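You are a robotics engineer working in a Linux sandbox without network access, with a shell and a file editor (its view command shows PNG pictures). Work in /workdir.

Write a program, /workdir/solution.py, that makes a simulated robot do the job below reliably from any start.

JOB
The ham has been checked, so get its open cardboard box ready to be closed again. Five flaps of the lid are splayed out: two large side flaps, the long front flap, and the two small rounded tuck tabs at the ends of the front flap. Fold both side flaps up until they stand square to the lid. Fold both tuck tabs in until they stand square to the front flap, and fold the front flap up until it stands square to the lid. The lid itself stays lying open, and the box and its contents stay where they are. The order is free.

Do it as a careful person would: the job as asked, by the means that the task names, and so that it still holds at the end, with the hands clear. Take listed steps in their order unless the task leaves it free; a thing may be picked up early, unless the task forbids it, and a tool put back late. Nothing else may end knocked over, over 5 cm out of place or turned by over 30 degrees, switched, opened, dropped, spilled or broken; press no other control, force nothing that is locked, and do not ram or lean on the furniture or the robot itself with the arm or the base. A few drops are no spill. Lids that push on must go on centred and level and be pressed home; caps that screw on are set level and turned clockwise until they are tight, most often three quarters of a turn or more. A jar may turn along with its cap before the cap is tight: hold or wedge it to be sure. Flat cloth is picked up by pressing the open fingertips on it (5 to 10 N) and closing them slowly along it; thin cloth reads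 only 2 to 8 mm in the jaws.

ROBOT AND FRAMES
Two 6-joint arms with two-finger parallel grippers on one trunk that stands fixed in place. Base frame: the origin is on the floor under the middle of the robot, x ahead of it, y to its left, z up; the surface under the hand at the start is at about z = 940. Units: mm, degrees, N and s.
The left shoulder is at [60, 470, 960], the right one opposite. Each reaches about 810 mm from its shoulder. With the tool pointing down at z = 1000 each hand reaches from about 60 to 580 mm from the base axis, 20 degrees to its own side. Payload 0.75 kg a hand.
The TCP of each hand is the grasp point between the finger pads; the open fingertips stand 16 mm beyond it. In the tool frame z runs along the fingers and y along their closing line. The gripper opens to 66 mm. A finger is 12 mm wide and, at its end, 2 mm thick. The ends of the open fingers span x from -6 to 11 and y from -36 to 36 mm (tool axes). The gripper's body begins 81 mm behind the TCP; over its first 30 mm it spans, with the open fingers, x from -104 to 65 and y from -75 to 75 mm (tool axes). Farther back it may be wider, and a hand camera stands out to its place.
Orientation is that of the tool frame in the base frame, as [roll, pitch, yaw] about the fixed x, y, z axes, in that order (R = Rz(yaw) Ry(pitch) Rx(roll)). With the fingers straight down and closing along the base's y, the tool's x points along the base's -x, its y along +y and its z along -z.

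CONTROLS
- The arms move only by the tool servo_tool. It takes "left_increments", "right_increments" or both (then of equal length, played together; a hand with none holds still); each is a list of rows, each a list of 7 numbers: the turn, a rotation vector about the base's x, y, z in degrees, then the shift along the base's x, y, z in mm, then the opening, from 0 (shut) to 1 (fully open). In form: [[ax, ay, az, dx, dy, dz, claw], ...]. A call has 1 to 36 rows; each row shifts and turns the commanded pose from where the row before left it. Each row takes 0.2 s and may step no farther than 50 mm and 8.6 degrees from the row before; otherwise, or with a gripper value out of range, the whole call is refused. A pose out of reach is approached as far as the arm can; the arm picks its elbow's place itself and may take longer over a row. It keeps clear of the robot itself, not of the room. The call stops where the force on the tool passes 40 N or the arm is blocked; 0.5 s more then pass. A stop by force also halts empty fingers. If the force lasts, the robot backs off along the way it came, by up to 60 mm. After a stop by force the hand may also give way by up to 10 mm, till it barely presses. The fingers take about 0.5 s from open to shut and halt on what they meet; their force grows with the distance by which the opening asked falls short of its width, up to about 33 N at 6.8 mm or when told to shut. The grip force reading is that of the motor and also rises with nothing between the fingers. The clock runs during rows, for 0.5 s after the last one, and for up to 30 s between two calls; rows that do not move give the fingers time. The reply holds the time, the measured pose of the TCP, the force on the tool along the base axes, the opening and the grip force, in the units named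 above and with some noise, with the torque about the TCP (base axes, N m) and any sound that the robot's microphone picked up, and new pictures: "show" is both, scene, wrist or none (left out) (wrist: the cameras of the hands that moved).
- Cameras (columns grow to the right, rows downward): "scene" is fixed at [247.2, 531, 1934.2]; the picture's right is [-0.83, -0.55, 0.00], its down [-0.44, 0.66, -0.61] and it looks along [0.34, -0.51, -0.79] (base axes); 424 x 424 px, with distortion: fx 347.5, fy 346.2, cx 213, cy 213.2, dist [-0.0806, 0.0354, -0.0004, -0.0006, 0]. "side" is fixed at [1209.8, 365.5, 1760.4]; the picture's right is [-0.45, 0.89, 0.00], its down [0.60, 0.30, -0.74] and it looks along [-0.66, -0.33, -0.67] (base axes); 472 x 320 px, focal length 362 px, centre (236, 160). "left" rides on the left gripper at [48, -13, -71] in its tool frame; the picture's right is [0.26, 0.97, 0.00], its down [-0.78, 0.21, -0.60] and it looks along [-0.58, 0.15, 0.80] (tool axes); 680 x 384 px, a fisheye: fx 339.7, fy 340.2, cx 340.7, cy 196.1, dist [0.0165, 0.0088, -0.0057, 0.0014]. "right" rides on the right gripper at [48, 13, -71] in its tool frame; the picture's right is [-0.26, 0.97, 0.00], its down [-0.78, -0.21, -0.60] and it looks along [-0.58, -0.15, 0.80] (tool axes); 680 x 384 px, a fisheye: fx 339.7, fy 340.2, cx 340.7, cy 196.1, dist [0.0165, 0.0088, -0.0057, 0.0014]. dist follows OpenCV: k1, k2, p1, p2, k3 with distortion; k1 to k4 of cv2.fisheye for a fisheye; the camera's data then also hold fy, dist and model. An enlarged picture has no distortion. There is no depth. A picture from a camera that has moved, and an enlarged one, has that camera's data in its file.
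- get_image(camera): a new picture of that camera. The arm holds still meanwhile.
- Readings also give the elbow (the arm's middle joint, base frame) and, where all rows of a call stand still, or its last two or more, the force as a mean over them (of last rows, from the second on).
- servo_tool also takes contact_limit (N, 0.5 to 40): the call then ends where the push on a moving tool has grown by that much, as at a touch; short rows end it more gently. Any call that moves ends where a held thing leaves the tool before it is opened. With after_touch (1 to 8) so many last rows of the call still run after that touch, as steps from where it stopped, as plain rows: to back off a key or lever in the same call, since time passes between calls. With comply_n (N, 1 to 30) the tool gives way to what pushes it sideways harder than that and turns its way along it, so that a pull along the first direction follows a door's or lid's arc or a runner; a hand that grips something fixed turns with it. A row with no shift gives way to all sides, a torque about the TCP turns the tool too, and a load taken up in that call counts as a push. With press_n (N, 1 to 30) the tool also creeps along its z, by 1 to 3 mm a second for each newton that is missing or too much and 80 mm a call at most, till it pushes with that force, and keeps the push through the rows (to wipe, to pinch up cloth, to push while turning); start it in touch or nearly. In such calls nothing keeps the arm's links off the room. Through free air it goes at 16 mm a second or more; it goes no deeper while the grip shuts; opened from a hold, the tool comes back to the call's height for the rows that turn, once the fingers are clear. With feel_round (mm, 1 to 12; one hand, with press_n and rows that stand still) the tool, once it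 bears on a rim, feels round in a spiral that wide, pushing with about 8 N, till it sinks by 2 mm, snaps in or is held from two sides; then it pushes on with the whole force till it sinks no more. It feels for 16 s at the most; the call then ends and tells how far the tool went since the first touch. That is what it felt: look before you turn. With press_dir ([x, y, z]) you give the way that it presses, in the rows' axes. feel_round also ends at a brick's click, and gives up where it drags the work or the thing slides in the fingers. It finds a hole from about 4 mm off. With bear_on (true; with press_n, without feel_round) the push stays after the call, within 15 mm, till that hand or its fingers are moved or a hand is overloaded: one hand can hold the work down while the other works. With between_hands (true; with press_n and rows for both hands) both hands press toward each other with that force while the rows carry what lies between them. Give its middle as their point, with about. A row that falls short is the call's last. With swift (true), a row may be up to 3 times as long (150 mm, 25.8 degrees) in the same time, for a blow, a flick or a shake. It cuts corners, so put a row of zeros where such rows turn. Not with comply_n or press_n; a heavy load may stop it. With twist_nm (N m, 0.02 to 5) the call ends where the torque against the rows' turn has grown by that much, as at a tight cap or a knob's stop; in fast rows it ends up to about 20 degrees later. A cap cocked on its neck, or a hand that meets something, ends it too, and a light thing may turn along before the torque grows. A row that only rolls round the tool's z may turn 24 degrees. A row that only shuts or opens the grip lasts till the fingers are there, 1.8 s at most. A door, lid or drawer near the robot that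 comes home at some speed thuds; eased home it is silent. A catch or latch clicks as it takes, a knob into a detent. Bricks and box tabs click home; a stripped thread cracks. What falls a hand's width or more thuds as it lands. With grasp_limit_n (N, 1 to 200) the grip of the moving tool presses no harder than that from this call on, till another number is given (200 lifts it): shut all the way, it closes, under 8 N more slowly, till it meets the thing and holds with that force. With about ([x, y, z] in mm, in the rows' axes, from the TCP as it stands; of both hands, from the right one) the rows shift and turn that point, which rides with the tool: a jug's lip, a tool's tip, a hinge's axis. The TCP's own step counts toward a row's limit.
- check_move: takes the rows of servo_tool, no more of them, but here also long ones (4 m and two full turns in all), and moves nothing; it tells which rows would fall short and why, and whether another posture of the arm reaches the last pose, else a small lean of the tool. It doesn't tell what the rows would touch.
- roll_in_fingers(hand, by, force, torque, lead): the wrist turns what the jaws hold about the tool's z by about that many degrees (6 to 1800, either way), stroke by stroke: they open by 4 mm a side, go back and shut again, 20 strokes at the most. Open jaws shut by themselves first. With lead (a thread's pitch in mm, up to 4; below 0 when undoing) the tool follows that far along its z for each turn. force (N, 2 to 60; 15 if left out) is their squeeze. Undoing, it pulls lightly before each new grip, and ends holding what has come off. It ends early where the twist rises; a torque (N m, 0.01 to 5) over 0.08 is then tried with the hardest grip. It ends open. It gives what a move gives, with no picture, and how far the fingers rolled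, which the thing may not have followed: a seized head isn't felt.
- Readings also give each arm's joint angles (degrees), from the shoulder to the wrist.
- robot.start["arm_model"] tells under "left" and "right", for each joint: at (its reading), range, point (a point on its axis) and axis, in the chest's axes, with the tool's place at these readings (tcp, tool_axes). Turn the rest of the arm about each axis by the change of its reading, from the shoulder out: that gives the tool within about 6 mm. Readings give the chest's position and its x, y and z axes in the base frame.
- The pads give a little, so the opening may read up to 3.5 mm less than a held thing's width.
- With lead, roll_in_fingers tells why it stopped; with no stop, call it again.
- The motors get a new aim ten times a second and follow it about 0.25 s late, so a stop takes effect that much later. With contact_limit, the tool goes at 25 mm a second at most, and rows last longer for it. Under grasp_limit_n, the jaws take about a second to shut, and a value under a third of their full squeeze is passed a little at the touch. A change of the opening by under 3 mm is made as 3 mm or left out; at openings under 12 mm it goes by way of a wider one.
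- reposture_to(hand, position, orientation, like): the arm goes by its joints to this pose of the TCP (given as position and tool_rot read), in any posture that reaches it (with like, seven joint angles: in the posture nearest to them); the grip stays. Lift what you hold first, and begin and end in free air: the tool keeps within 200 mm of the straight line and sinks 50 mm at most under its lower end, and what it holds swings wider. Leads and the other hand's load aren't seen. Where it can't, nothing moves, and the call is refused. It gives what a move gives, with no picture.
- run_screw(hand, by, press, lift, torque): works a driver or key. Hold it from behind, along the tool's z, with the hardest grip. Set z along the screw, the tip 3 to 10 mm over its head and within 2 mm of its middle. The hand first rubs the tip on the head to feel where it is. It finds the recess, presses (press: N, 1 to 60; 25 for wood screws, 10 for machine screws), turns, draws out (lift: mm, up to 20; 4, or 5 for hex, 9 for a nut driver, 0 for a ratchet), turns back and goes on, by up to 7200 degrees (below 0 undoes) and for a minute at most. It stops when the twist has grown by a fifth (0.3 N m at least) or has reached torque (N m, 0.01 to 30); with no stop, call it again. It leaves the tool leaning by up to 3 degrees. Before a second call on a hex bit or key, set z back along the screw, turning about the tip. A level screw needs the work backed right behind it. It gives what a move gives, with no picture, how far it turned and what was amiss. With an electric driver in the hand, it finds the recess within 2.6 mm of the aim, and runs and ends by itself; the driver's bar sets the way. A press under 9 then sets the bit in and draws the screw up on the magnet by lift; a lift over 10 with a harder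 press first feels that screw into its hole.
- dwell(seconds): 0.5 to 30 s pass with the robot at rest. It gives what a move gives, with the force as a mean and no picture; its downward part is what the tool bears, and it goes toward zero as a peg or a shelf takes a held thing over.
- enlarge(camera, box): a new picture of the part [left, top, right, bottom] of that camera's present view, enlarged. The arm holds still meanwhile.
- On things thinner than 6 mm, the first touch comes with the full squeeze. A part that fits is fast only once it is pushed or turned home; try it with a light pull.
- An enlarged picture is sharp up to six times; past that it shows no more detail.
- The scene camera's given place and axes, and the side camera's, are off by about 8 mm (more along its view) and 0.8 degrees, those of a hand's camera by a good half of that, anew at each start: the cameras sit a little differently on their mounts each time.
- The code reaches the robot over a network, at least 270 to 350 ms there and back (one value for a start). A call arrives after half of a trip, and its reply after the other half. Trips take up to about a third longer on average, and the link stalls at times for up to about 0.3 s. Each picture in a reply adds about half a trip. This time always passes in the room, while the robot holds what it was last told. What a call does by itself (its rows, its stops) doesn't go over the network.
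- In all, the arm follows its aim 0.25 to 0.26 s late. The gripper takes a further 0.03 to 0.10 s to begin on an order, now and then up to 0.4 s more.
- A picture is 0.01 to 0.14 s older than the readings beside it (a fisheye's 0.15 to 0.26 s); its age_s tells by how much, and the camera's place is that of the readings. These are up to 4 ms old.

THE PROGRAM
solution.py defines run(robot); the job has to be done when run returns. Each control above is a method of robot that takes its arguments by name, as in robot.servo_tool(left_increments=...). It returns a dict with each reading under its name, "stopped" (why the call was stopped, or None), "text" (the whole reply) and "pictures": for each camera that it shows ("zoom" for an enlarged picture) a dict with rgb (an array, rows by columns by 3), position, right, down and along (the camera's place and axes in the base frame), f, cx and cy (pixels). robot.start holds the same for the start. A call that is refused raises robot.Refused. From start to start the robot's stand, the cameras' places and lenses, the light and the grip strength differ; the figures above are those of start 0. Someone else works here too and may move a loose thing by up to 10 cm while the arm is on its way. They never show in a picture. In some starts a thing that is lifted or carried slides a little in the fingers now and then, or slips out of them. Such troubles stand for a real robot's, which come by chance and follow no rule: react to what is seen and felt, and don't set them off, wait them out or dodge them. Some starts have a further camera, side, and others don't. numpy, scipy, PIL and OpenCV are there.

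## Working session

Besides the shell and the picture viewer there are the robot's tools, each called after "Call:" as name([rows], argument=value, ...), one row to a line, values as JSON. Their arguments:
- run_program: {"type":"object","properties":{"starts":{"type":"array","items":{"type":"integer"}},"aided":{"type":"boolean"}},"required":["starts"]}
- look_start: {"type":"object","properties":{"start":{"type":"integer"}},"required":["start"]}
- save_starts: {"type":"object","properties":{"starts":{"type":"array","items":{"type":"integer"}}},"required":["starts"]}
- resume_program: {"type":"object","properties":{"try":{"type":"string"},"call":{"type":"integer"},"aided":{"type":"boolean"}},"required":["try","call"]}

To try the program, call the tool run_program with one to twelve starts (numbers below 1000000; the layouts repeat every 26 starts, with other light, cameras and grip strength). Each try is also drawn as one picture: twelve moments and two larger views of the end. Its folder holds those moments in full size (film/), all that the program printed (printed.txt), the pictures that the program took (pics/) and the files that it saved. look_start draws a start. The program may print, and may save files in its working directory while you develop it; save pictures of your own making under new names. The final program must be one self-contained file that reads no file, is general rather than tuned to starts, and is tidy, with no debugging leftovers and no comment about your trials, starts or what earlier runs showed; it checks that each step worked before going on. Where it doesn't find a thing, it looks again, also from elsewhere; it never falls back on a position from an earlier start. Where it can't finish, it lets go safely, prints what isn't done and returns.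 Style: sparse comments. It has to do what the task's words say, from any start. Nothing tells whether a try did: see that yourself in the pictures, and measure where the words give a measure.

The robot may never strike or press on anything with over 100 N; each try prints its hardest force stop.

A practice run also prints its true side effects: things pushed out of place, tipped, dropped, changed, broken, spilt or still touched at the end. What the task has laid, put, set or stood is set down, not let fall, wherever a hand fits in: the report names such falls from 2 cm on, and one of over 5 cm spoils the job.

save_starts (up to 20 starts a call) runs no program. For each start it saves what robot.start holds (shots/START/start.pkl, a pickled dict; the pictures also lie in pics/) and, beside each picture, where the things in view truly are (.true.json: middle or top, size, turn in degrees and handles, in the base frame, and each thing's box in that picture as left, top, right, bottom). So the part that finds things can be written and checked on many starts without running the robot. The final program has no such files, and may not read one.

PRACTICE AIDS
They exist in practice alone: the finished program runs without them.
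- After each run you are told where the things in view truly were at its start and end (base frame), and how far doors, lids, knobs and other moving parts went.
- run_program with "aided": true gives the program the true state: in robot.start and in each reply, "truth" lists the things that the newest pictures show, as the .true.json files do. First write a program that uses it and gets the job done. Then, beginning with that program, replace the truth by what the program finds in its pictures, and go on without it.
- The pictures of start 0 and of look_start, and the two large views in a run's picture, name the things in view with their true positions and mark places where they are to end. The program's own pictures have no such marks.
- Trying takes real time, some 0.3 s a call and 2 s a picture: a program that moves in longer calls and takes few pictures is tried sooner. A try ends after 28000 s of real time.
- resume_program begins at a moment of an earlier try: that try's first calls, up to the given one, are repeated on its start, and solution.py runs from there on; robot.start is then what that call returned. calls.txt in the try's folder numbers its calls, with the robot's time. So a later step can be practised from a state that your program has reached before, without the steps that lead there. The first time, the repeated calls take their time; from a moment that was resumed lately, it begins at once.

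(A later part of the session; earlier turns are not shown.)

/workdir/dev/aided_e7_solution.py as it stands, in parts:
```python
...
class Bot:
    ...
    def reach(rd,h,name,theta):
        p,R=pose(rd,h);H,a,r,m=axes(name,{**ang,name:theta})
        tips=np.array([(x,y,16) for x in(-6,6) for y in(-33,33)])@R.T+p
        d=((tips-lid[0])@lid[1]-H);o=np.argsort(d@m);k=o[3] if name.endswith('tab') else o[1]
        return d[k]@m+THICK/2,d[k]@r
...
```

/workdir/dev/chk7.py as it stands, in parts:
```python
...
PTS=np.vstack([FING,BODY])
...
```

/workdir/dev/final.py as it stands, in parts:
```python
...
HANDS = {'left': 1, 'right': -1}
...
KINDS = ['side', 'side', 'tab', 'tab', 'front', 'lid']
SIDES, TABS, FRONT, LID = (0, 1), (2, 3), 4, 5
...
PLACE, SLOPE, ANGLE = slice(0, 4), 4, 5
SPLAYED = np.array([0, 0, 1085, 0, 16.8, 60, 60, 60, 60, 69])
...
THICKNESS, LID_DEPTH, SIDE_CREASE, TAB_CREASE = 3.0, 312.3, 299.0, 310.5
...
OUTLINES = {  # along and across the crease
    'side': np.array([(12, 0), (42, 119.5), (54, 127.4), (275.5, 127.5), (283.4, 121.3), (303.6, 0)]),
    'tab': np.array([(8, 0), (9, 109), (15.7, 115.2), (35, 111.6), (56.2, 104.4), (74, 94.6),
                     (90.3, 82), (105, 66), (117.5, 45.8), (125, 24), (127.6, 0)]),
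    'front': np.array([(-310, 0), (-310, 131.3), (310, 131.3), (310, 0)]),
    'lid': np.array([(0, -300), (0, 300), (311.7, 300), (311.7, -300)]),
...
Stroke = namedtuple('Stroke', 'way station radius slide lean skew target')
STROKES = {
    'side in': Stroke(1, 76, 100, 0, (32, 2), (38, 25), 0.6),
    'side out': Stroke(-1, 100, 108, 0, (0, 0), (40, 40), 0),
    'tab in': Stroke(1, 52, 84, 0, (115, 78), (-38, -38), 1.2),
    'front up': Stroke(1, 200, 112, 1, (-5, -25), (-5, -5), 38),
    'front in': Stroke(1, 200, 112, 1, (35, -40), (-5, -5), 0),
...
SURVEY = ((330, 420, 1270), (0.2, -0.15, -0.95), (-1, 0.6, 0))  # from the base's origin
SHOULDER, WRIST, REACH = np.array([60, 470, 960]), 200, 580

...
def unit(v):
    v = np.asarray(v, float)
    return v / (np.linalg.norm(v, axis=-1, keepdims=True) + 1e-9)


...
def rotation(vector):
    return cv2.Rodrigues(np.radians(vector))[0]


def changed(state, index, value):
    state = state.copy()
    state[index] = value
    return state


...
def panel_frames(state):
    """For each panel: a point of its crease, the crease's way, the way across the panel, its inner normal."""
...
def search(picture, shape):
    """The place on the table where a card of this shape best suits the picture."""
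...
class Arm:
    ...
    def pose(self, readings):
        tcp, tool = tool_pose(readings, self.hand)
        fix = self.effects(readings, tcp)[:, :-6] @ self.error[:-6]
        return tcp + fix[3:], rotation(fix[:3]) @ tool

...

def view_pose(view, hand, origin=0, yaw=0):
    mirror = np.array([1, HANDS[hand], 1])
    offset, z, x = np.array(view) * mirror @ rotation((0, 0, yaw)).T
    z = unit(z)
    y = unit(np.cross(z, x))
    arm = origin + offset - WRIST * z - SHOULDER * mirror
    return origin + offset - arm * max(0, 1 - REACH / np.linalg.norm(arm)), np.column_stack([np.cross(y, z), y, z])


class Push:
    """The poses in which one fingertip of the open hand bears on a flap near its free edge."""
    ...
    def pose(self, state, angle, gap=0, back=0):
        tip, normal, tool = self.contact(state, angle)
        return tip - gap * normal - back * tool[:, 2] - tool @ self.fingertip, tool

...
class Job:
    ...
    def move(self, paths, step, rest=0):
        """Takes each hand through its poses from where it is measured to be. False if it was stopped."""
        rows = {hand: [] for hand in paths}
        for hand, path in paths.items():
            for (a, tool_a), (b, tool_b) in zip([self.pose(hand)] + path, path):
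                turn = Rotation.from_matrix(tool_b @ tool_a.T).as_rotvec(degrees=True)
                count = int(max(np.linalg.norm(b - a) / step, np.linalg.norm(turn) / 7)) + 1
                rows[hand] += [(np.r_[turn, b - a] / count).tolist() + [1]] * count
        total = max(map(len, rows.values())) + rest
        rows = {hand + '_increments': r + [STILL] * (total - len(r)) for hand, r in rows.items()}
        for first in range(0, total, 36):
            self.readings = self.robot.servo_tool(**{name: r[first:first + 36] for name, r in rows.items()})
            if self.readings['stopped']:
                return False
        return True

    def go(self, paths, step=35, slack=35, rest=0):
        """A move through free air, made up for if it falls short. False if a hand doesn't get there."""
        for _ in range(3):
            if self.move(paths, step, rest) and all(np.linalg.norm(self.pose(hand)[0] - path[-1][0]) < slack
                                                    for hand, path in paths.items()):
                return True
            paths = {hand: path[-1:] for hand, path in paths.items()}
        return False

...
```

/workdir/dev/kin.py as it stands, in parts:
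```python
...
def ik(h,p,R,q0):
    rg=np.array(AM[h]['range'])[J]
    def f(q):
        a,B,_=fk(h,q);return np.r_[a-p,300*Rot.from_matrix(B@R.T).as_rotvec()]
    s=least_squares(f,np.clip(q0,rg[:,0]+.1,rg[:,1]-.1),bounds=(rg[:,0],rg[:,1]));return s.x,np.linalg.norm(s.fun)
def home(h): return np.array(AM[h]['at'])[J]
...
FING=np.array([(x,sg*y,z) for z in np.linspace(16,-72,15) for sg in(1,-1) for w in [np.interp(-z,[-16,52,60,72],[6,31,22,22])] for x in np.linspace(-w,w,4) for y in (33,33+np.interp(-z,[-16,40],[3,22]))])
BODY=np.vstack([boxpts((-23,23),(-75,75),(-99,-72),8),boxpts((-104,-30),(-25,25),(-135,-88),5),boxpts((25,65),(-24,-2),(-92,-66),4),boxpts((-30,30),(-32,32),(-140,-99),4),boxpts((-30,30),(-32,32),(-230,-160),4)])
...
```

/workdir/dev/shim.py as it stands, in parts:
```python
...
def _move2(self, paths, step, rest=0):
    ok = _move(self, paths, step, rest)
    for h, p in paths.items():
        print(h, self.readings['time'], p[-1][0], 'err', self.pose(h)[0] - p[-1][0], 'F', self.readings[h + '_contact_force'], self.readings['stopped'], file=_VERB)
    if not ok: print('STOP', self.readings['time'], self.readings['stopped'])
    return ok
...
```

Call:
resume_program(try="018_start209", call=166)

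```text
start 209: the program ran to its end; ended at 296 s after 1 calls; force stops 1, the hardest at 40 N; side effects: none; picture: runs/020_start209/film.png
truly, at the start (base frame, mm): near side flap middle [762.0, 303.0, 1071.0], turned to 60.1 degrees (shut 0.0, open 80.0); far side flap middle [762.0, -403.0, 1071.0], turned to 60.1 degrees (shut 0.0, open 80.0); near tuck tab middle [561.0, 303.0, 1023.0], turned to 60.0 degrees (shut 0.0, open 80.0); far tuck tab middle [561.0, -403.0, 1023.0], turned to 60.0 degrees (shut 0.0, open 80.0); front flap middle [552.0, -50.0, 999.0], turned to 20.8 degrees (shut 90.0, open 21.0)
truly, at the end (base frame, mm): near side flap middle [754.0, 249.0, 1102.0], turned to 0.1 degrees (shut 0.0, open 80.0); far side flap middle [754.0, -349.0, 1102.0], turned to -0.3 degrees (shut 0.0, open 80.0); near tuck tab middle [648.0, 260.0, 1067.0], turned to 0.0 degrees (shut 0.0, open 80.0); far tuck tab middle [648.0, -360.0, 1067.0], turned to -0.1 degrees (shut 0.0, open 80.0); front flap middle [599.0, -50.0, 1061.0], turned to 90.7 degrees (shut 90.0, open 21.0)
truly, parts that move: near side flap turns from 0 (shut) to 80 (open) degrees: 60.1 at the start, 0.1 to 60.1 on the way, 0.1 at the end; far side flap turns from 0 (shut) to 80 (open) degrees: 60.1 at the start, -0.3 to 60.1 on the way, -0.3 at the end; near tuck tab turns from 0 (shut) to 80 (open) degrees: 60 at the start, 0 to 60 on the way, 0 at the end; far tuck tab turns from 0 (shut) to 80 (open) degrees: 60 at the start, -0.1 to 60 on the way, -0.1 at the end; front flap turns from 90 (shut) to 21 (open) degrees: 20.8 at the start, 20.8 to 90.7 on the way, 90.7 at the end
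293.6 [573.5, -453.4, 1195.3] [-178.4, 34.7, -121.8] [-9.7, 36.8, 0.0, 12.7, 33.4, 110.6, -49.8] [-5.6, 0.1, -0.9] None
295.4 [560.4, -439.5, 1192.0] [-166.6, 21.4, -101.0] [-3.9, 38.2, 0.0, 6.3, 21.3, 117.0, -67.5] [12.9, -1.0, 14.2] stopped (right hand): the force on the tool passed its limit at 40 N (the readings are from after the stop); the commanded pose is now the measured one
time: 295.4
left_position: [544.1, 334.8, 1211.8]
left_tool_rot: [153.4, 12.3, 87.9]
left_contact_force: [14.8, -3.0, 14.6]
left_ft_torque: [0.2, 0.45, 0.0]
left_finger_gap: 66.0
left_gripper_force: 0.0
left_joint angles: [13.3, 19.2, 0.0, 38.0, 5.7, 94.2, -74.0]
left_elbow: [210.9, 434.1, 1224.0]
right_position: [560.4, -439.5, 1192.0]
right_tool_rot: [-166.6, 21.4, -101.0]
right_contact_force: [12.9, -1.0, 14.2]
right_ft_torque: [-0.08, 0.24, -0.01]
right_finger_gap: 66.0
right_gripper_force: 0.0
right_joint angles: [-3.9, 38.2, 0.0, 6.3, 21.3, 117.0, -67.5]
right_elbow: [292.0, -486.1, 1159.1]
chest position: [0.0, 0.1, 960.0]
chest axes: [[1.0, 0.0, 0.0], [0.0, 1.0, 0.0], [0.0, 0.0, 1.0]]
stops so far: 1, the hardest at 40 N
stopped (right hand): the force on the tool passed its limit at 40 N (the readings are from after the stop); the commanded pose is now the measured one
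```

```bash
cd /workdir && cat > solution.py <<'E'
import numpy as np
def run(robot):
    r = robot.start
    def show(r):
        print(r['time'], r['right_position'], r['right_tool_rot'], r['right_joint angles'], r['right_contact_force'], r['stopped'])
    show(r)
    for i in range(4):
        r = robot.servo_tool(right_increments=[[0,0,0,-36,0,-33,1]])
        show(r)
        if r['right_joint angles'][3] > 45: break
E
cd dev && cat > chk8.py <<'E'
from chk7 import *
def dists(state,P):
    out=[]
    for (o,a,r,m),kind in zip(panel_frames(state),KINDS):
        Q=P-o;uv=np.c_[Q@a,Q@r];poly=OUTLINES[kind].astype(np.float32)
        d=np.array([max(0,-cv2.pointPolygonTest(poly,(float(u),float(v)),True)) for u,v in uv])
        out.append(np.hypot(d,Q@m).min())
    return np.array(out)
for O,h in (((620,-50),'right'),((620,-50),'left'),((567,0),'left')):
  st=SPLAYED.astype(float).copy();st[0]=O[0]+LID_DEPTH*np.cos(np.radians(16.8));st[1]=O[1];k=0 if h=='left' else 1
  print(O,h)
  for flap,name,angs in ((k,'side in',(60,18,0)),(k,'side out',(-5,0)),(4,'front up',(69,38)),(4,'front in',(40,14,0)),(4,'front out',(-5,0)),(2+k,'tab in',(60,18,0)),(2+k,'tab 125',(60,18,0)),(2+k,'tab 132',(60,18,0))):
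    S=STROKES.get(name) or STROKES['tab in']._replace(lean=(int(name[4:]),78))
    P=Push(flap,S,h);q=home(h)
    for a in angs:
        st[ANGLE+flap]=a
        if flap in SIDES: st[5:7]=a
        p,R=P.pose(st,a);q,e=ik(h,p,R,q)
        far=FING[FING[:,2]<-5]
        print('  %-10s %3d'%(name,a),q,'reach %.0f'%np.linalg.norm(p-200*R[:,2]-SHOULDER*[1,HANDS[h],1]),'fing',dists(st,p+far@R.T),'body',dists(st,p+BODY@R.T),'table %.0f'%((p+PTS@R.T)[:,2].min()-940))
E
python3 chk8.py
```

```text
(620, -50) right
  side in     60 [-14.  33.  62.  74.  70. -28.] reach 547 fing [675.   2. 688.  25. 119. 115.] body [719.  50. 728.  22. 132. 147.] table 103
  side in     18 [ -0.  17.  74.  53.  44. -18.] reach 516 fing [600.   6. 613.  61. 115. 108.] body [625.  49. 632.  52. 113. 134.] table 161
  side in      0 [ 8. 15. 76. 35. 33. -5.] reach 510 fing [540.   7. 573.  85. 113. 104.] body [545.  49. 581.  74. 108. 128.] table 167
  side out    -5 [ 14.  20.  65. -24.  42.  23.] reach 540 fing [550.   1. 591.  97. 136. 116.] body [530.  43. 574.  91. 122. 133.] table 180
  side out     0 [ 11.  19.  67. -15.  39.  18.] reach 535 fing [575.   2. 603.  87. 138. 117.] body [556.  43. 588.  82. 122. 133.] table 178
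  front up    69 [ 36.   2. 114. -76.  27.   3.] reach 380 fing [494. 132. 489.  87.   2. 121.] body [446. 156. 426.  76.  64. 173.] table 50
  front up    38 [ 30.  10.  81. -17.  53. -57.] reach 496 fing [483.  97. 489.  87.   4. 132.] body [428. 111. 427.  78.  65. 182.] table 111
  front in    40 [ 32.   5.  92. -29.  42. -46.] reach 462 fing [486. 106. 489.  88.   4. 135.] body [433. 126. 427.  79.  66. 187.] table 110
  front in    14 [ 29.  10.  79. -25.  46. -53.] reach 503 fing [485.  98. 490.  89.  10. 132.] body [429. 110. 427.  78.  64. 192.] table 148
  front in     0 [ 28.  14.  72. -24.  47. -56.] reach 523 fing [483.  93. 490.  90.  15. 127.] body [425.  99. 428.  79.  65. 179.] table 159
  front out   -5 [ 20.  14.  72.   4.  58. -76.] reach 523 fing [511.  57. 521.  57.   2. 120.] body [463.  68. 469.  43.  40. 162.] table 125
  front out    0 [ 21.   9.  81.   2.  49. -75.] reach 497 fing [512.  63. 521.  57.   2. 120.] body [466.  78. 469.  43.  40. 162.] table 119
  tab in      60 [-12.  18.  94.  76.  44. -18.] reach 456 fing [680.  83. 692.  13.  74. 109.] body [697. 110. 707.  58.  87. 137.] table 53
  tab in      18 [-9. 31. 68. 63. 58. -9.] reach 532 fing [640.  42. 654.  10.  56.  82.] body [662.  67. 674.  44.  65. 109.] table 67
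  tab in       0 [-7. 35. 59. 59. 64. -7.] reach 554 fing [616.  18. 631.   7.  48.  62.] body [641.  45. 654.  37.  54.  96.] table 70
  tab 125     60 [-12.  18.  94.  76.  44. -18.] reach 456 fing [680.  83. 692.  13.  74. 109.] body [697. 110. 707.  58.  87. 137.] table 53
  tab 125     18 [-8. 27. 76. 66. 50. -9.] reach 511 fing [637.  39. 651.   8.  51.  77.] body [657.  62. 669.  40.  59. 100.] table 66
  tab 125      0 [-6. 29. 71. 63. 52. -7.] reach 524 fing [613.  15. 627.   3.  41.  55.] body [634.  40. 646.  30.  40.  85.] table 68
  tab 132     60 [-12.  18.  94.  76.  44. -18.] reach 456 fing [680.  83. 692.  13.  74. 109.] body [697. 110. 707.  58.  87. 137.] table 53
  tab 132     18 [-7. 24. 81. 68. 44. -9.] reach 498 fing [636.  38. 650.   6.  47.  73.] body [653.  58. 665.  37.  53.  94.] table 66
  tab 132      0 [-4. 25. 78. 67. 44. -6.] reach 505 fing [610.  12. 625.   1.  34.  49.] body [628.  35. 641.  26.  31.  78.] table 67
(620, -50) left
  side in     60 [ -3.  30.  68.  75.  59. -27.] reach 533 fing [  2. 675.  25. 688. 119. 115.] body [ 54. 711.  36. 719. 135. 152.] table 103
  side in     18 [12. 19. 71. 41. 35. -3.] reach 525 fing [  6. 600.  61. 613. 115. 108.] body [ 55. 625.  52. 632. 124. 146.] table 161
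  side in      0 [20. 20. 69. 14. 30. 19.] reach 531 fing [  7. 540.  85. 573. 113. 104.] body [ 55. 545.  74. 581. 121. 141.] table 167
  side out    -5 [ 26.  29.  51. -32.  52.  33.] reach 570 fing [  1. 550.  97. 591. 136. 116.] body [ 37. 530. 102. 574. 120. 129.] table 178
  side out     0 [ 23.  26.  56. -27.  47.  32.] reach 561 fing [  2. 575.  87. 603. 138. 117.] body [ 37. 556.  95. 588. 120. 129.] table 178
  front up    69 [ 48.  14.  98. -70.  38.   1.] reach 441 fing [132. 494.  87. 489.   2. 121.] body [156. 446.  69. 426.  55. 175.] table 50
  front up    38 [ 40.  22.  63. -22.  62. -47.] reach 544 fing [ 97. 483.  87. 489.   4. 132.] body [119. 428.  71. 427.  56. 182.] table 111
  front in    40 [ 43.  17.  75. -35.  51. -36.] reach 514 fing [106. 486.  88. 489.   4. 135.] body [135. 433.  72. 427.  57. 186.] table 110
  front in    14 [ 40.  22.  61. -31.  56. -44.] reach 550 fing [ 98. 485.  89. 490.  10. 132.] body [114. 429.  73. 427.  58. 188.] table 148
  front in     0 [ 39.  27.  51. -30.  58. -48.] reach 569 fing [ 93. 483.  90. 490.  15. 127.] body [ 99. 425.  75. 428.  61. 179.] table 159
  front out   -5 [ 31.  24.  57.  -4.  63. -63.] reach 559 fing [ 57. 511.  57. 521.   2. 120.] body [ 79. 463.  54. 469.  51. 161.] table 125
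  front out    0 [ 33.  19.  67.  -8.  53. -60.] reach 535 fing [ 63. 512.  57. 521.   2. 120.] body [ 86. 466.  54. 469.  51. 161.] table 119
  tab in      60 [  1.  16.  96.  79.  32. -15.] reach 446 fing [ 83. 680.  13. 692.  74. 109.] body [110. 687.  58. 695.  87. 137.] table 53
  tab in      18 [ 2. 29. 71. 61. 48. -3.] reach 526 fing [ 42. 640.  10. 654.  56.  82.] body [ 67. 662.  44. 674.  55. 110.] table 67
  tab in       0 [ 4. 35. 60. 57. 54. -1.] reach 552 fing [ 18. 616.   7. 631.  48.  62.] body [ 45. 641.  37. 654.  38.  99.] table 70
  tab 125     60 [  1.  16.  96.  79.  32. -15.] reach 446 fing [ 83. 680.  13. 692.  74. 109.] body [110. 687.  58. 695.  87. 137.] table 53
  tab 125     18 [ 4. 26. 77. 64. 39. -2.] reach 508 fing [ 39. 637.   8. 651.  51.  77.] body [ 62. 653.  40. 662.  44. 103.] table 66
  tab 125      0 [ 6. 29. 71. 60. 42.  0.] reach 524 fing [ 15. 613.   3. 627.  41.  55.] body [ 40. 633.  24. 643.  24.  91.] table 68
  tab 132     60 [  1.  16.  96.  79.  32. -15.] reach 446 fing [ 83. 680.  13. 692.  74. 109.] body [110. 687.  58. 695.  87. 137.] table 53
  tab 132     18 [ 5. 24. 81. 66. 33. -2.] reach 497 fing [ 38. 636.   6. 650.  47.  73.] body [ 58. 645.  37. 654.  37.  98.] table 66
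  tab 132      0 [ 8. 26. 77. 63. 33.  2.] reach 508 fing [ 12. 610.   1. 625.  34.  49.] body [ 35. 621.  15. 631.  15.  86.] table 67
(567, 0) left
  side in     60 [ -9.  20.  84.  78.  64. -35.] reach 489 fing [  2. 675.  25. 688. 119. 115.] body [ 54. 711.  36. 719. 135. 152.] table 103
  side in     18 [  7.   7.  88.  52.  36. -16.] reach 473 fing [  6. 600.  61. 613. 115. 108.] body [ 55. 625.  52. 632. 124. 146.] table 161
  side in      0 [16.  6. 88. 25. 26.  6.] reach 475 fing [  7. 540.  85. 573. 113. 104.] body [ 55. 545.  74. 581. 121. 141.] table 167
  side out    -5 [ 23.  13.  76. -34.  43.  37.] reach 511 fing [  1. 550.  97. 591. 136. 116.] body [ 37. 530. 102. 574. 120. 129.] table 178
  side out     0 [ 20.  11.  79. -27.  38.  33.] reach 504 fing [  2. 575.  87. 603. 138. 117.] body [ 37. 556.  95. 588. 120. 129.] table 178
  front up    69 [ 48.   1. 115. -76.  38.   9.] reach 375 fing [132. 494.  87. 489.   2. 121.] body [156. 446.  69. 426.  55. 175.] table 50
  front up    38 [ 40.   7.  85. -24.  56. -44.] reach 484 fing [ 97. 483.  87. 489.   4. 132.] body [119. 428.  71. 427.  56. 182.] table 111
  front in    40 [ 43.   3.  95. -37.  47. -33.] reach 453 fing [106. 486.  88. 489.   4. 135.] body [135. 433.  72. 427.  57. 186.] table 110
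  front in    14 [ 40.   7.  83. -34.  50. -40.] reach 490 fing [ 98. 485.  89. 490.  10. 132.] body [114. 429.  73. 427.  58. 188.] table 148
  front in     0 [ 38.  10.  77. -32.  50. -43.] reach 509 fing [ 93. 483.  90. 490.  15. 127.] body [ 99. 425.  75. 428.  61. 179.] table 159
  front out   -5 [ 29.   8.  80.  -2.  56. -65.] reach 501 fing [ 57. 511.  57. 521.   2. 120.] body [ 79. 463.  54. 469.  51. 161.] table 125
  front out    0 [ 31.   4.  88.  -7.  47. -62.] reach 476 fing [ 63. 512.  57. 521.   2. 120.] body [ 86. 466.  54. 469.  51. 161.] table 119
  tab in      60 [ -6.   7. 109.  82.  38. -24.] reach 399 fing [ 83. 680.  13. 692.  74. 109.] body [110. 687.  58. 695.  87. 137.] table 53
  tab in      18 [ -4.  19.  87.  67.  50. -14.] reach 477 fing [ 42. 640.  10. 654.  56.  82.] body [ 67. 662.  44. 674.  55. 110.] table 67
  tab in       0 [ -2.  23.  80.  63.  55. -12.] reach 501 fing [ 18. 616.   7. 631.  48.  62.] body [ 45. 641.  37. 654.  38.  99.] table 70
  tab 125     60 [ -6.   7. 109.  82.  38. -24.] reach 399 fing [ 83. 680.  13. 692.  74. 109.] body [110. 687.  58. 695.  87. 137.] table 53
  tab 125     18 [ -2.  16.  93.  71.  42. -14.] reach 458 fing [ 39. 637.   8. 651.  51.  77.] body [ 62. 653.  40. 662.  44. 103.] table 66
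  tab 125      0 [  0.  18.  89.  68.  44. -12.] reach 472 fing [ 15. 613.   3. 627.  41.  55.] body [ 40. 633.  24. 643.  24.  91.] table 68
  tab 132     60 [ -6.   7. 109.  82.  38. -24.] reach 399 fing [ 83. 680.  13. 692.  74. 109.] body [110. 687.  58. 695.  87. 137.] table 53
  tab 132     18 [ -1.  14.  97.  74.  37. -14.] reach 445 fing [ 38. 636.   6. 650.  47.  73.] body [ 58. 645.  37. 654.  37.  98.] table 66
  tab 132      0 [  2.  15.  94.  72.  36. -11.] reach 455 fing [ 12. 610.   1. 625.  34.  49.] body [ 35. 621.  15. 631.  15.  86.] table 67
```

Call:
resume_program(try="018_start209", call=166)

```text
start 209: the program ran to its end; ended at 295 s after 1 calls; force stops 0; side effects: none; picture: runs/021_start209/film.png
truly, at the start (base frame, mm): near side flap middle [762.0, 303.0, 1071.0], turned to 60.1 degrees (shut 0.0, open 80.0); far side flap middle [762.0, -403.0, 1071.0], turned to 60.1 degrees (shut 0.0, open 80.0); near tuck tab middle [561.0, 303.0, 1023.0], turned to 60.0 degrees (shut 0.0, open 80.0); far tuck tab middle [561.0, -403.0, 1023.0], turned to 60.0 degrees (shut 0.0, open 80.0); front flap middle [552.0, -50.0, 999.0], turned to 20.8 degrees (shut 90.0, open 21.0)
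truly, at the end (base frame, mm): near side flap middle [754.0, 249.0, 1102.0], turned to 0.1 degrees (shut 0.0, open 80.0); far side flap middle [754.0, -349.0, 1102.0], turned to -0.3 degrees (shut 0.0, open 80.0); near tuck tab middle [648.0, 260.0, 1067.0], turned to 0.0 degrees (shut 0.0, open 80.0); far tuck tab middle [648.0, -360.0, 1067.0], turned to -0.1 degrees (shut 0.0, open 80.0); front flap middle [599.0, -50.0, 1061.0], turned to 90.7 degrees (shut 90.0, open 21.0)
truly, parts that move: near side flap turns from 0 (shut) to 80 (open) degrees: 60.1 at the start, 0.1 to 60.1 on the way, 0.1 at the end; far side flap turns from 0 (shut) to 80 (open) degrees: 60.1 at the start, -0.3 to 60.1 on the way, -0.3 at the end; near tuck tab turns from 0 (shut) to 80 (open) degrees: 60 at the start, 0 to 60 on the way, 0 at the end; far tuck tab turns from 0 (shut) to 80 (open) degrees: 60 at the start, -0.1 to 60 on the way, -0.1 at the end; front flap turns from 90 (shut) to 21 (open) degrees: 20.8 at the start, 20.8 to 90.7 on the way, 90.7 at the end
293.6 [573.5, -453.4, 1195.3] [-178.4, 34.7, -121.8] [-9.7, 36.8, 0.0, 12.7, 33.4, 110.6, -49.8] [-5.6, 0.1, -0.9] None
295.2 [544.4, -452.0, 1146.8] [179.8, 34.3, -122.6] [-10.3, 16.5, 0.0, 57.8, 31.4, 91.2, -63.0] [22.4, -3.4, 10.9] None
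```

```bash
cd /workdir/dev && cp final.py final_v2.py && python3 - <<'E'
s=open('final.py').read()
def rep(a,b):
    global s
    assert s.count(a)==1,a
    s=s.replace(a,b)
rep("np.array([60, 470, 960]), 200, 580","np.array([60, 470, 960]), 200, 530\nELBOW, STRETCHED = 3, 30  # the elbow's place among the joint angles, and its least useful bend")
rep("Stroke(-1, 100, 108, 0, (0, 0), (40, 40), 0)","Stroke(-1, 80, 108, 0, (0, 0), (40, 40), 0)")
rep("(115, 78)","(120, 78)")
rep('''def changed(state''','''def turn_between(a, b):
    return Rotation.from_matrix(b @ a.T).as_rotvec(degrees=True)


def changed(state''')
rep('''def view_pose(view''','''def leg(start, end, step):
    """Rows from pose to pose. The fingers swing the short way while the hand rolls, which spares the arm's reach."""
    (a, tool_a), (b, tool_b) = start, end
    z_a, z_b = tool_a[:, 2], tool_b[:, 2]
    swing = unit(np.cross(z_a, z_b)) * np.degrees(np.arccos(np.clip(z_a @ z_b, -1, 1)))
    roll = z_a * (turn_between(rotation(swing) @ tool_a, tool_b) @ z_b)
    count = int(max(np.linalg.norm(b - a) / step, np.linalg.norm(swing + roll) / 7)) + 1
    tools = [rotation(swing * t) @ rotation(roll * t) @ tool_a for t in np.linspace(0, 1, count + 1)]
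    return [np.r_[turn_between(p, q), (b - a) / count].tolist() + [1] for p, q in zip(tools, tools[1:])]


def shoulder_to_wrist(hand, tcp, z):
    return tcp - WRIST * z - SHOULDER * (1, HANDS[hand], 1)


def view_pose(view''')
rep('''    mirror = np.array([1, HANDS[hand], 1])
    offset, z, x = np.array(view) * mirror @ rotation((0, 0, yaw)).T
''','''    offset, z, x = np.array(view) * (1, HANDS[hand], 1) @ rotation((0, 0, yaw)).T
''')
rep("arm = origin + offset - WRIST * z - SHOULDER * mirror","arm = shoulder_to_wrist(hand, origin + offset, z)")
rep('''        rows = {hand: [] for hand in paths}
        for hand, path in paths.items():
            for (a, tool_a), (b, tool_b) in zip([self.pose(hand)] + path, path):
                turn = Rotation.from_matrix(tool_b @ tool_a.T).as_rotvec(degrees=True)
                count = int(max(np.linalg.norm(b - a) / step, np.linalg.norm(turn) / 7)) + 1
                rows[hand] += [(np.r_[turn, b - a] / count).tolist() + [1]] * count
''','''        rows = {hand: [row for ends in zip([self.pose(hand)] + path, path) for row in leg(*ends, step)]
                for hand, path in paths.items()}
''')
rep('''    def go(self, paths, step=35, slack=35, rest=0):
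        """A move through free air, made up for if it falls short. False if a hand doesn't get there."""
        for _ in range(3):
            if self.move(paths, step, rest) and all(np.linalg.norm(self.pose(hand)[0] - path[-1][0]) < slack
                                                    for hand, path in paths.items()):
                return True
''','''    def near(self, hand, goal, slack):
        tcp, tool = self.pose(hand)
        return np.linalg.norm(tcp - goal[0]) < slack and np.linalg.norm(turn_between(tool, goal[1])) < 12

    def bend_elbow(self, hand):
        """A stretched arm reads its friction as a large force and stops; one quick step inward frees it."""
        if self.readings[hand + '_joint angles'][ELBOW] < STRETCHED:
            tcp, tool = self.pose(hand)
            self.move({hand: [(tcp - 45 * unit(shoulder_to_wrist(hand, tcp, tool[:, 2])), tool)]}, 50)

    def go(self, paths, step=35, slack=35, rest=0):
        """A move through free air, made up for if it falls short. False if a hand doesn't get there."""
        for _ in range(3):
            for hand in paths:
                self.bend_elbow(hand)
            if self.move(paths, step, rest) and all(self.near(hand, path[-1], slack) for hand, path in paths.items()):
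                return True
''')
open('final.py','w').write(s)
s=open('shim.py').read()
rep("'F', self.readings[h + '_contact_force'],","'rot %.1f' % np.linalg.norm(turn_between(self.pose(h)[1], p[-1][1])), 'elbow', self.readings[h + '_joint angles'][3], 'F', self.readings[h + '_contact_force'],")
rep("    if not ok:","    if 'out of reach' in self.readings['text']: print('REACH', self.readings['time'])\n    if not ok:")
open('shim.py','w').write(s)
E
python3 - <<'E'
import sys; sys.path.insert(0,'/workdir/dev')
from final import *
rng=np.random.default_rng(0)
for i in range(2000):
    A=(rng.normal(size=3)*100,Rotation.random(random_state=rng).as_matrix());B=(rng.normal(size=3)*100,Rotation.random(random_state=rng).as_matrix() if i%3 else A[1]@rotation((0,0,rng.normal()*40*(i%2))))
    rows=np.array(leg(A,B,35));R=A[1]
    for r in rows:R=rotation(r[:3])@R
    assert np.abs(R-B[1]).max()<1e-5,(i,np.abs(R-B[1]).max())
    assert np.linalg.norm(rows[:,:3],axis=1).max()<7.01
print('ok')
E
cd /workdir/dev; python3 chk7.py | awk -F'|' '{print $1,$3}' | head -36; cat final.py shim.py > ../solution.py
```

```text
ok
(617, -50) right [617. -50. 995.] 
  start>view               elbow  69 (ends  91  69) j5   78.. 109 j6  -15..   0 e  0 clear 145 tab 202
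  view>hover               elbow  69 (ends  69  69) j5   77..  78 j6  -89.. -15 e  0 clear 111 tab 208
  side in to 60            elbow  67 (ends  69  67) j5   69..  78 j6  -89.. -32 e  0 clear  44 tab 104
  side in from 18          elbow  69 (ends  83  69) j5   51..  78 j6  -89.. -23 e  0 clear  51 tab 186
  side in to 18            elbow  69 (ends  69  83) j5   51..  78 j6  -89.. -24 e  0 clear  55 tab 185
  side in from 0           elbow  69 (ends  87  69) j5   38..  78 j6  -89.. -12 e  0 clear  54 tab 199
  front up to 69           elbow  69 (ends  69 123) j5   30..  78 j6  -89..   5 e  0 clear  40 tab  62
  front up from 38         elbow  69 (ends  87  69) j5   55..  78 j6  -89.. -54 e  0 clear  22 tab 126
  front in to 40           elbow  69 (ends  69 100) j5   47..  78 j6  -89.. -42 e  0 clear  50 tab 138
  front in from 14         elbow  69 (ends  90  69) j5   47..  78 j6  -89.. -48 e  0 clear  46 tab 160
  front in to 14           elbow  69 (ends  69  89) j5   51..  78 j6  -89.. -48 e  0 clear  64 tab 181
  front in from 0          elbow  69 (ends  84  69) j5   49..  78 j6  -89.. -51 e  0 clear  61 tab 183
  tab in to 60             elbow  69 (ends  69 105) j5   51..  78 j6  -89.. -21 e  0 clear  70 tab  77
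  tab in from 18           elbow  69 (ends  80  69) j5   61..  78 j6  -89.. -13 e  0 clear  58 tab  97
  tab in to 18             elbow  69 (ends  69  80) j5   61..  78 j6  -89.. -13 e  0 clear  61 tab  97
  tab in from 0            elbow  69 (ends  71  69) j5   65..  78 j6  -89.. -10 e  0 clear  48 tab 102
  hover>home               elbow  69 (ends  69  91) j5   78.. 109 j6  -89..   0 e  0 clear  97 tab 202
(617, -50) left [617. -50. 995.] 
  start>view               elbow  69 (ends  91  69) j5   76.. 109 j6   -0..   3 e  0 clear 133 tab 202
  view>hover               elbow  69 (ends  69  69) j5   74..  76 j6  -75..  -0 e  0 clear 108 tab 204
  side in to 60            elbow  69 (ends  69  77) j5   58..  75 j6  -75.. -33 e  0 clear  44 tab 104
  side in from 18          elbow  69 (ends  84  69) j5   39..  75 j6  -75.. -11 e  0 clear  51 tab 186
  side in to 18            elbow  69 (ends  69  84) j5   40..  75 j6  -75.. -12 e  0 clear  55 tab 185
  side in from 0           elbow  69 (ends  83  69) j5   31..  75 j6  -75..  12 e  0 clear  54 tab 199
  front up to 69           elbow  69 (ends  69 108) j5   40..  75 j6  -75..   6 e  0 clear  41 tab  62
  front up from 38         elbow  69 (ends  71  69) j5   62..  75 j6  -75.. -44 e  0 clear  22 tab 126
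  front in to 40           elbow  69 (ends  69  84) j5   55..  75 j6  -75.. -31 e  0 clear  50 tab 138
  front in from 14         elbow  69 (ends  74  69) j5   56..  75 j6  -75.. -38 e  0 clear  46 tab 160
  front in to 14           elbow  69 (ends  69  73) j5   59..  75 j6  -75.. -38 e  0 clear  65 tab 181
  front in from 0          elbow  67 (ends  67  69) j5   59..  75 j6  -75.. -41 e  0 clear  61 tab 183
  tab in to 60             elbow  69 (ends  69 111) j5   37..  75 j6  -75.. -18 e  0 clear  72 tab  77
  tab in from 18           elbow  69 (ends  86  69) j5   49..  75 j6  -75..  -8 e  0 clear  61 tab  97
  tab in to 18             elbow  69 (ends  69  86) j5   50..  75 j6  -75..  -9 e  0 clear  64 tab  97
  tab in from 0            elbow  69 (ends  76  69) j5   54..  75 j6  -75..  -5 e  0 clear  51 tab 102
  hover>home               elbow  69 (ends  69  91) j5   75.. 109 j6  -75..   0 e  0 clear 100 tab 202
```

Call:
run_program(starts=[209,313,312,314])

```text
start 209: the program ran to its end; ended at 311 s after 175 calls; force stops 0; side effects: none; picture: runs/022_start209/film.png
truly, at the start (base frame, mm): near side flap middle [762.0, 303.0, 1071.0], turned to 60.1 degrees (shut 0.0, open 80.0); far side flap middle [762.0, -403.0, 1071.0], turned to 60.1 degrees (shut 0.0, open 80.0); near tuck tab middle [561.0, 303.0, 1023.0], turned to 60.0 degrees (shut 0.0, open 80.0); far tuck tab middle [561.0, -403.0, 1023.0], turned to 60.0 degrees (shut 0.0, open 80.0); front flap middle [552.0, -50.0, 999.0], turned to 20.8 degrees (shut 90.0, open 21.0)
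truly, at the end (base frame, mm): near side flap middle [754.0, 249.0, 1103.0], turned to 0.1 degrees (shut 0.0, open 80.0); far side flap middle [754.0, -349.0, 1103.0], turned to 0.1 degrees (shut 0.0, open 80.0); near tuck tab middle [647.0, 260.0, 1068.0], turned to -1.2 degrees (shut 0.0, open 80.0); far tuck tab middle [647.0, -360.0, 1068.0], turned to -0.8 degrees (shut 0.0, open 80.0); front flap middle [598.0, -50.0, 1061.0], turned to 89.7 degrees (shut 90.0, open 21.0)
truly, parts that move: near side flap turns from 0 (shut) to 80 (open) degrees: 60.1 at the start, 0.1 to 60.1 on the way, 0.1 at the end; far side flap turns from 0 (shut) to 80 (open) degrees: 60.1 at the start, 0.1 to 60.2 on the way, 0.1 at the end; near tuck tab turns from 0 (shut) to 80 (open) degrees: 60 at the start, -1.2 to 60.3 on the way, -1.2 at the end; far tuck tab turns from 0 (shut) to 80 (open) degrees: 60 at the start, -0.8 to 60.3 on the way, -0.8 at the end; front flap turns from 90 (shut) to 21 (open) degrees: 20.8 at the start, 20.8 to 89.7 on the way, 89.7 at the end; box lid turns from 0 (shut) to 197 (open) degrees: 196.8 at the start, 194.9 to 196.8 on the way, 196.1 at the end
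LOOK [17.1 60.5 60.3 60.1 59.9 69.5] f 0.76 d 0.31 m 8/8 
  side l >18.0;   side r >18.0; LOOK [15.9 20.8 18.  60.1 60.  69.6] f 0.86 d 0.27 m 8/8 
  lead 3.1 r 94   lead -2.0 r 100   side l >0.6;   side r >0.6; LOOK [15.8 -0.   0.2 60.2 60.2 69.7] f 0.88 d 0.28 m 8/8 
  lead 1.6 r 96   lead -2.5 r 95   front r >38.0; LOOK [15.4  0.1  0.4 60.2 60.2 43.4] f 0.83 d 0.26 m 8/8 
  lead -3.3 r 81   front r >14.5; LOOK [15.9  0.1  0.5 60.  60.1 14.2] f 0.89 d 0.27 m 8/8 
  lead 1.0 r 88   front r >0.0; LOOK [16.4  0.   0.6 60.2 60.2 -0.1] f 0.87 d 0.30 m 8/8 
  lead 1.5 r 104   tab l >18.0;   tab r >18.0; LOOK [16.4 -0.1  0.4 19.3 15.6 -0.1] f 0.89 d 0.29 m 8/8 
  lead 1.4 r 85   lead -2.7 r 84   tab l >1.2;   tab r >1.2; LOOK [16.4 -0.3  0.4 -1.  -0.3 -0.1] f 0.85 d 0.31 m 8/8 
  lead -0.6 r 83   lead -4.0 r 85 All five flaps stand square and the lid lies open.

start 313: the program ran to its end; ended at 301 s after 173 calls; force stops 0; side effects: none; picture: runs/022_start313/film.png
truly, at the start (base frame, mm): near side flap middle [762.0, 303.0, 1071.0], turned to 60.1 degrees (shut 0.0, open 80.0); far side flap middle [762.0, -403.0, 1071.0], turned to 60.1 degrees (shut 0.0, open 80.0); near tuck tab middle [561.0, 303.0, 1023.0], turned to 60.0 degrees (shut 0.0, open 80.0); far tuck tab middle [561.0, -403.0, 1023.0], turned to 60.0 degrees (shut 0.0, open 80.0); front flap middle [552.0, -50.0, 999.0], turned to 20.8 degrees (shut 90.0, open 21.0)
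truly, at the end (base frame, mm): near side flap middle [753.0, 249.0, 1100.0], turned to 0.0 degrees (shut 0.0, open 80.0); far side flap middle [753.0, -350.0, 1100.0], turned to 1.0 degrees (shut 0.0, open 80.0); near tuck tab middle [647.0, 260.0, 1065.0], turned to -0.0 degrees (shut 0.0, open 80.0); far tuck tab middle [647.0, -359.0, 1065.0], turned to -1.3 degrees (shut 0.0, open 80.0); front flap middle [598.0, -50.0, 1057.0], turned to 89.8 degrees (shut 90.0, open 21.0)
truly, parts that move: near side flap turns from 0 (shut) to 80 (open) degrees: 60.1 at the start, 0 to 60.1 on the way, 0 at the end; far side flap turns from 0 (shut) to 80 (open) degrees: 60.1 at the start, 1 to 60.2 on the way, 1 at the end; near tuck tab turns from 0 (shut) to 80 (open) degrees: 60 at the start, 0 to 60.3 on the way, -0 at the end; far tuck tab turns from 0 (shut) to 80 (open) degrees: 60 at the start, -1.3 to 60.3 on the way, -1.3 at the end; front flap turns from 90 (shut) to 21 (open) degrees: 20.8 at the start, 20.8 to 89.8 on the way, 89.8 at the end; box lid turns from 0 (shut) to 197 (open) degrees: 196.8 at the start, 195 to 196.9 on the way, 196.9 at the end
LOOK [17.1 60.5 60.2 59.7 59.6 69.9] f 0.77 d 0.39 m 8/8 
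  side l >18.0;   side r >18.0; LOOK [15.7 17.9 18.1 60.  60.1 69.9] f 0.86 d 0.33 m 8/8 
  lead -2.2 r 93   lead -0.9 r 99   side l >0.6;   side r >0.6; LOOK [15.7  0.2  0.9 60.3 60.3 70. ] f 0.86 d 0.33 m 8/8 
  lead -3.2 r 98   lead -0.8 r 91   front r >38.0; LOOK [16.3  0.5  1.1 60.7 60.1 41.3] f 0.77 d 0.27 m 8/8 
  lead -1.2 r 83   front r >13.8; LOOK [16.9  0.3  1.  60.1 60.  14.5] f 0.87 d 0.28 m 8/8 
  lead 3.4 r 90   front r >0.0; LOOK [17.2  0.2  1.  60.3 60.1 -0.1] f 0.87 d 0.30 m 8/8 
  lead 4.0 r 103   tab l >18.0;   tab r >18.0; LOOK [17.2  0.3  1.  15.3 17.4 -0. ] f 0.83 d 0.29 m 8/8 
  lead -3.9 r 84   lead -0.5 r 84   tab l >1.2;   tab r >1.2; LOOK [17.2  0.2  0.8  0.7 -1.3 -0.1] f 0.83 d 0.31 m 8/8 
  lead -4.4 r 81   lead -3.6 r 84 All five flaps stand square and the lid lies open.

start 312: the program ran to its end; ended at 313 s after 176 calls; force stops 0; side effects: none; picture: runs/022_start312/film.png
truly, at the start (base frame, mm): near side flap middle [762.0, 353.0, 1071.0], turned to 60.1 degrees (shut 0.0, open 80.0); far side flap middle [762.0, -353.0, 1071.0], turned to 60.1 degrees (shut 0.0, open 80.0); near tuck tab middle [561.0, 353.0, 1023.0], turned to 60.0 degrees (shut 0.0, open 80.0); far tuck tab middle [561.0, -353.0, 1023.0], turned to 60.0 degrees (shut 0.0, open 80.0); front flap middle [552.0, 0.0, 999.0], turned to 20.8 degrees (shut 90.0, open 21.0)
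truly, at the end (base frame, mm): near side flap middle [754.0, 299.0, 1104.0], turned to -0.2 degrees (shut 0.0, open 80.0); far side flap middle [754.0, -298.0, 1104.0], turned to -0.7 degrees (shut 0.0, open 80.0); near tuck tab middle [648.0, 310.0, 1070.0], turned to -0.6 degrees (shut 0.0, open 80.0); far tuck tab middle [648.0, -310.0, 1070.0], turned to -0.4 degrees (shut 0.0, open 80.0); front flap middle [599.0, 0.0, 1064.0], turned to 90.9 degrees (shut 90.0, open 21.0)
truly, parts that move: near side flap turns from 0 (shut) to 80 (open) degrees: 60.1 at the start, -0.2 to 60.1 on the way, -0.2 at the end; far side flap turns from 0 (shut) to 80 (open) degrees: 60.1 at the start, -0.7 to 60.3 on the way, -0.7 at the end; near tuck tab turns from 0 (shut) to 80 (open) degrees: 60 at the start, -0.6 to 60.3 on the way, -0.6 at the end; far tuck tab turns from 0 (shut) to 80 (open) degrees: 60 at the start, -0.4 to 60.3 on the way, -0.4 at the end; front flap turns from 90 (shut) to 21 (open) degrees: 20.8 at the start, 20.8 to 90.9 on the way, 90.9 at the end; box lid turns from 0 (shut) to 197 (open) degrees: 196.8 at the start, 194.6 to 196.8 on the way, 195.7 at the end
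LOOK [16.7 60.6 60.  59.9 59.6 69.7] f 0.82 d 0.35 m 8/8 
  side l >18.0;   side r >18.0; LOOK [15.7 16.7 20.  60.  59.7 69.9] f 0.88 d 0.34 m 8/8 
  lead -2.8 r 98   lead 2.2 r 94   side l >0.6;   side r >0.6; LOOK [15.7 -0.9 -0.3 60.2 60.  69.9] f 0.91 d 0.34 m 8/8 
  lead -5.5 r 87   lead 1.4 r 90   front r >38.0; LOOK [14.8 -0.8 -0.2 60.3 60.2 44.4] f 0.88 d 0.26 m 8/8 
  lead -3.5 r 83   front r >14.8; LOOK [15.3 -0.7 -0.1 59.9 60.3 13.5] f 0.90 d 0.26 m 8/8 
  lead -0.1 r 87   front r >0.0; LOOK [15.8 -0.8 -0.2 60.  60.4 -1.1] f 0.88 d 0.30 m 8/8 
  lead -0.3 r 103   tab l >18.0;   tab r >18.0; LOOK [15.7 -1.  -0.2 15.2 17.2 -1.1] f 0.89 d 0.29 m 8/8 
  lead -4.4 r 85   lead -0.3 r 83   tab l >1.2;   tab r >1.2; LOOK [15.7 -1.3 -0.2 -0.7 -0.  -1.2] f 0.87 d 0.30 m 8/8 
  lead -6.2 r 82   lead -1.8 r 83 All five flaps stand square and the lid lies open.

start 314: the program ran to its end; ended at 300 s after 171 calls; force stops 0; side effects: none; picture: runs/022_start314/film.png
truly, at the start (base frame, mm): near side flap middle [712.0, 353.0, 1071.0], turned to 60.1 degrees (shut 0.0, open 80.0); far side flap middle [712.0, -353.0, 1071.0], turned to 60.1 degrees (shut 0.0, open 80.0); near tuck tab middle [511.0, 353.0, 1023.0], turned to 60.0 degrees (shut 0.0, open 80.0); far tuck tab middle [511.0, -353.0, 1023.0], turned to 60.0 degrees (shut 0.0, open 80.0); front flap middle [502.0, 0.0, 999.0], turned to 20.8 degrees (shut 90.0, open 21.0)
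truly, at the end (base frame, mm): near side flap middle [704.0, 299.0, 1104.0], turned to -0.2 degrees (shut 0.0, open 80.0); far side flap middle [704.0, -298.0, 1104.0], turned to -1.2 degrees (shut 0.0, open 80.0); near tuck tab middle [598.0, 310.0, 1069.0], turned to -1.2 degrees (shut 0.0, open 80.0); far tuck tab middle [598.0, -310.0, 1069.0], turned to -0.5 degrees (shut 0.0, open 80.0); front flap middle [549.0, 0.0, 1064.0], turned to 91.1 degrees (shut 90.0, open 21.0)
truly, parts that move: near side flap turns from 0 (shut) to 80 (open) degrees: 60.1 at the start, -0.2 to 60.1 on the way, -0.2 at the end; far side flap turns from 0 (shut) to 80 (open) degrees: 60.1 at the start, -1.2 to 60.2 on the way, -1.2 at the end; near tuck tab turns from 0 (shut) to 80 (open) degrees: 60 at the start, -1.2 to 60.3 on the way, -1.2 at the end; far tuck tab turns from 0 (shut) to 80 (open) degrees: 60 at the start, -0.5 to 60.3 on the way, -0.5 at the end; front flap turns from 90 (shut) to 21 (open) degrees: 20.8 at the start, 20.8 to 91.1 on the way, 91.1 at the end; box lid turns from 0 (shut) to 197 (open) degrees: 196.8 at the start, 194.5 to 196.8 on the way, 195.8 at the end
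LOOK [17.1 60.4 60.2 60.  59.7 69.3] f 0.83 d 0.37 m 8/8 
  side l >18.0;   side r >18.0; LOOK [16.3 21.2 20.2 60.1 60.  69.4] f 0.85 d 0.39 m 8/8 
  lead 4.1 r 96   lead 2.4 r 95   side l >0.6;   side r >0.6; LOOK [16.4 -0.8 -0.9 60.3 60.3 69.5] f 0.86 d 0.40 m 8/8 
  lead 1.4 r 91   lead 0.7 r 92   front l >38.0; LOOK [15.1 -0.7 -0.9 60.2 60.5 44.9] f 0.88 d 0.33 m 8/8 
  lead -0.9 r 85   front l >15.0; LOOK [15.7 -0.6 -0.8 60.1 60.1 14.5] f 0.89 d 0.31 m 8/8 
  lead 1.6 r 89   front l >0.0; LOOK [16.  -0.7 -0.7 60.2 60.2 -1.7] f 0.87 d 0.30 m 8/8 
  lead 0.4 r 104   tab l >18.0;   tab r >18.0; LOOK [16.  -0.7 -0.7 19.3 18.1 -1.6] f 0.89 d 0.24 m 8/8 
  lead 2.1 r 82   lead 0.5 r 84   tab l >1.2;   tab r >1.2; LOOK [16.  -0.7 -0.8 -1.2 -0.1 -1.7] f 0.85 d 0.29 m 8/8 
  lead -0.4 r 83   lead -1.0 r 83 All five flaps stand square and the lid lies open.
```

```bash
cd /workdir/dev && cat > t10.py <<'E'
import re,glob,sys,numpy as np
for r in sorted(glob.glob('../runs/%s_*'%sys.argv[1])):
    L=[l for l in open(r+'/verbose.txt') if ' rot ' in l]
    rot=[float(re.search(r'rot (\S+)',l).group(1)) for l in L]
    el=[float(re.search(r'elbow (\S+)',l).group(1)) for l in L]
    F=[np.linalg.norm(eval(re.search(r'F (\[.*?\])',l).group(1))) for l in L]
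    E=[np.linalg.norm(np.fromstring(re.search(r'err \[(.*?)\]',l).group(1),sep=' ')) for l in L]
    print(r,'rot max %.1f elbow min %.1f F max %.0f err max %.0f'%(max(rot),min(el),max(F),max(E)))
E
python3 t10.py 022
cat > x3.py <<'E'


# overshoot on purpose, to exercise the outward strokes
_plan = Job.plan
_SPOILT = set()
def _plan2(self, flap):
    plan = _plan(self, flap)
    if plan and plan[0].proven and plan[0].stroke.way == 1 and plan[1] < 5 and flap not in _SPOILT and flap not in TABS:
        _SPOILT.add(flap)
        return plan[0], -8.0
    return plan
Job.plan = _plan2
E
cat final.py shim.py x3.py > ../solution.py
```

```text
../runs/022_start209 rot max 5.9 elbow min 55.2 F max 26 err max 22
../runs/022_start312 rot max 5.8 elbow min 59.2 F max 25 err max 19
../runs/022_start313 rot max 5.4 elbow min 57.6 F max 25 err max 22
../runs/022_start314 rot max 4.5 elbow min 62.0 F max 23 err max 18
```

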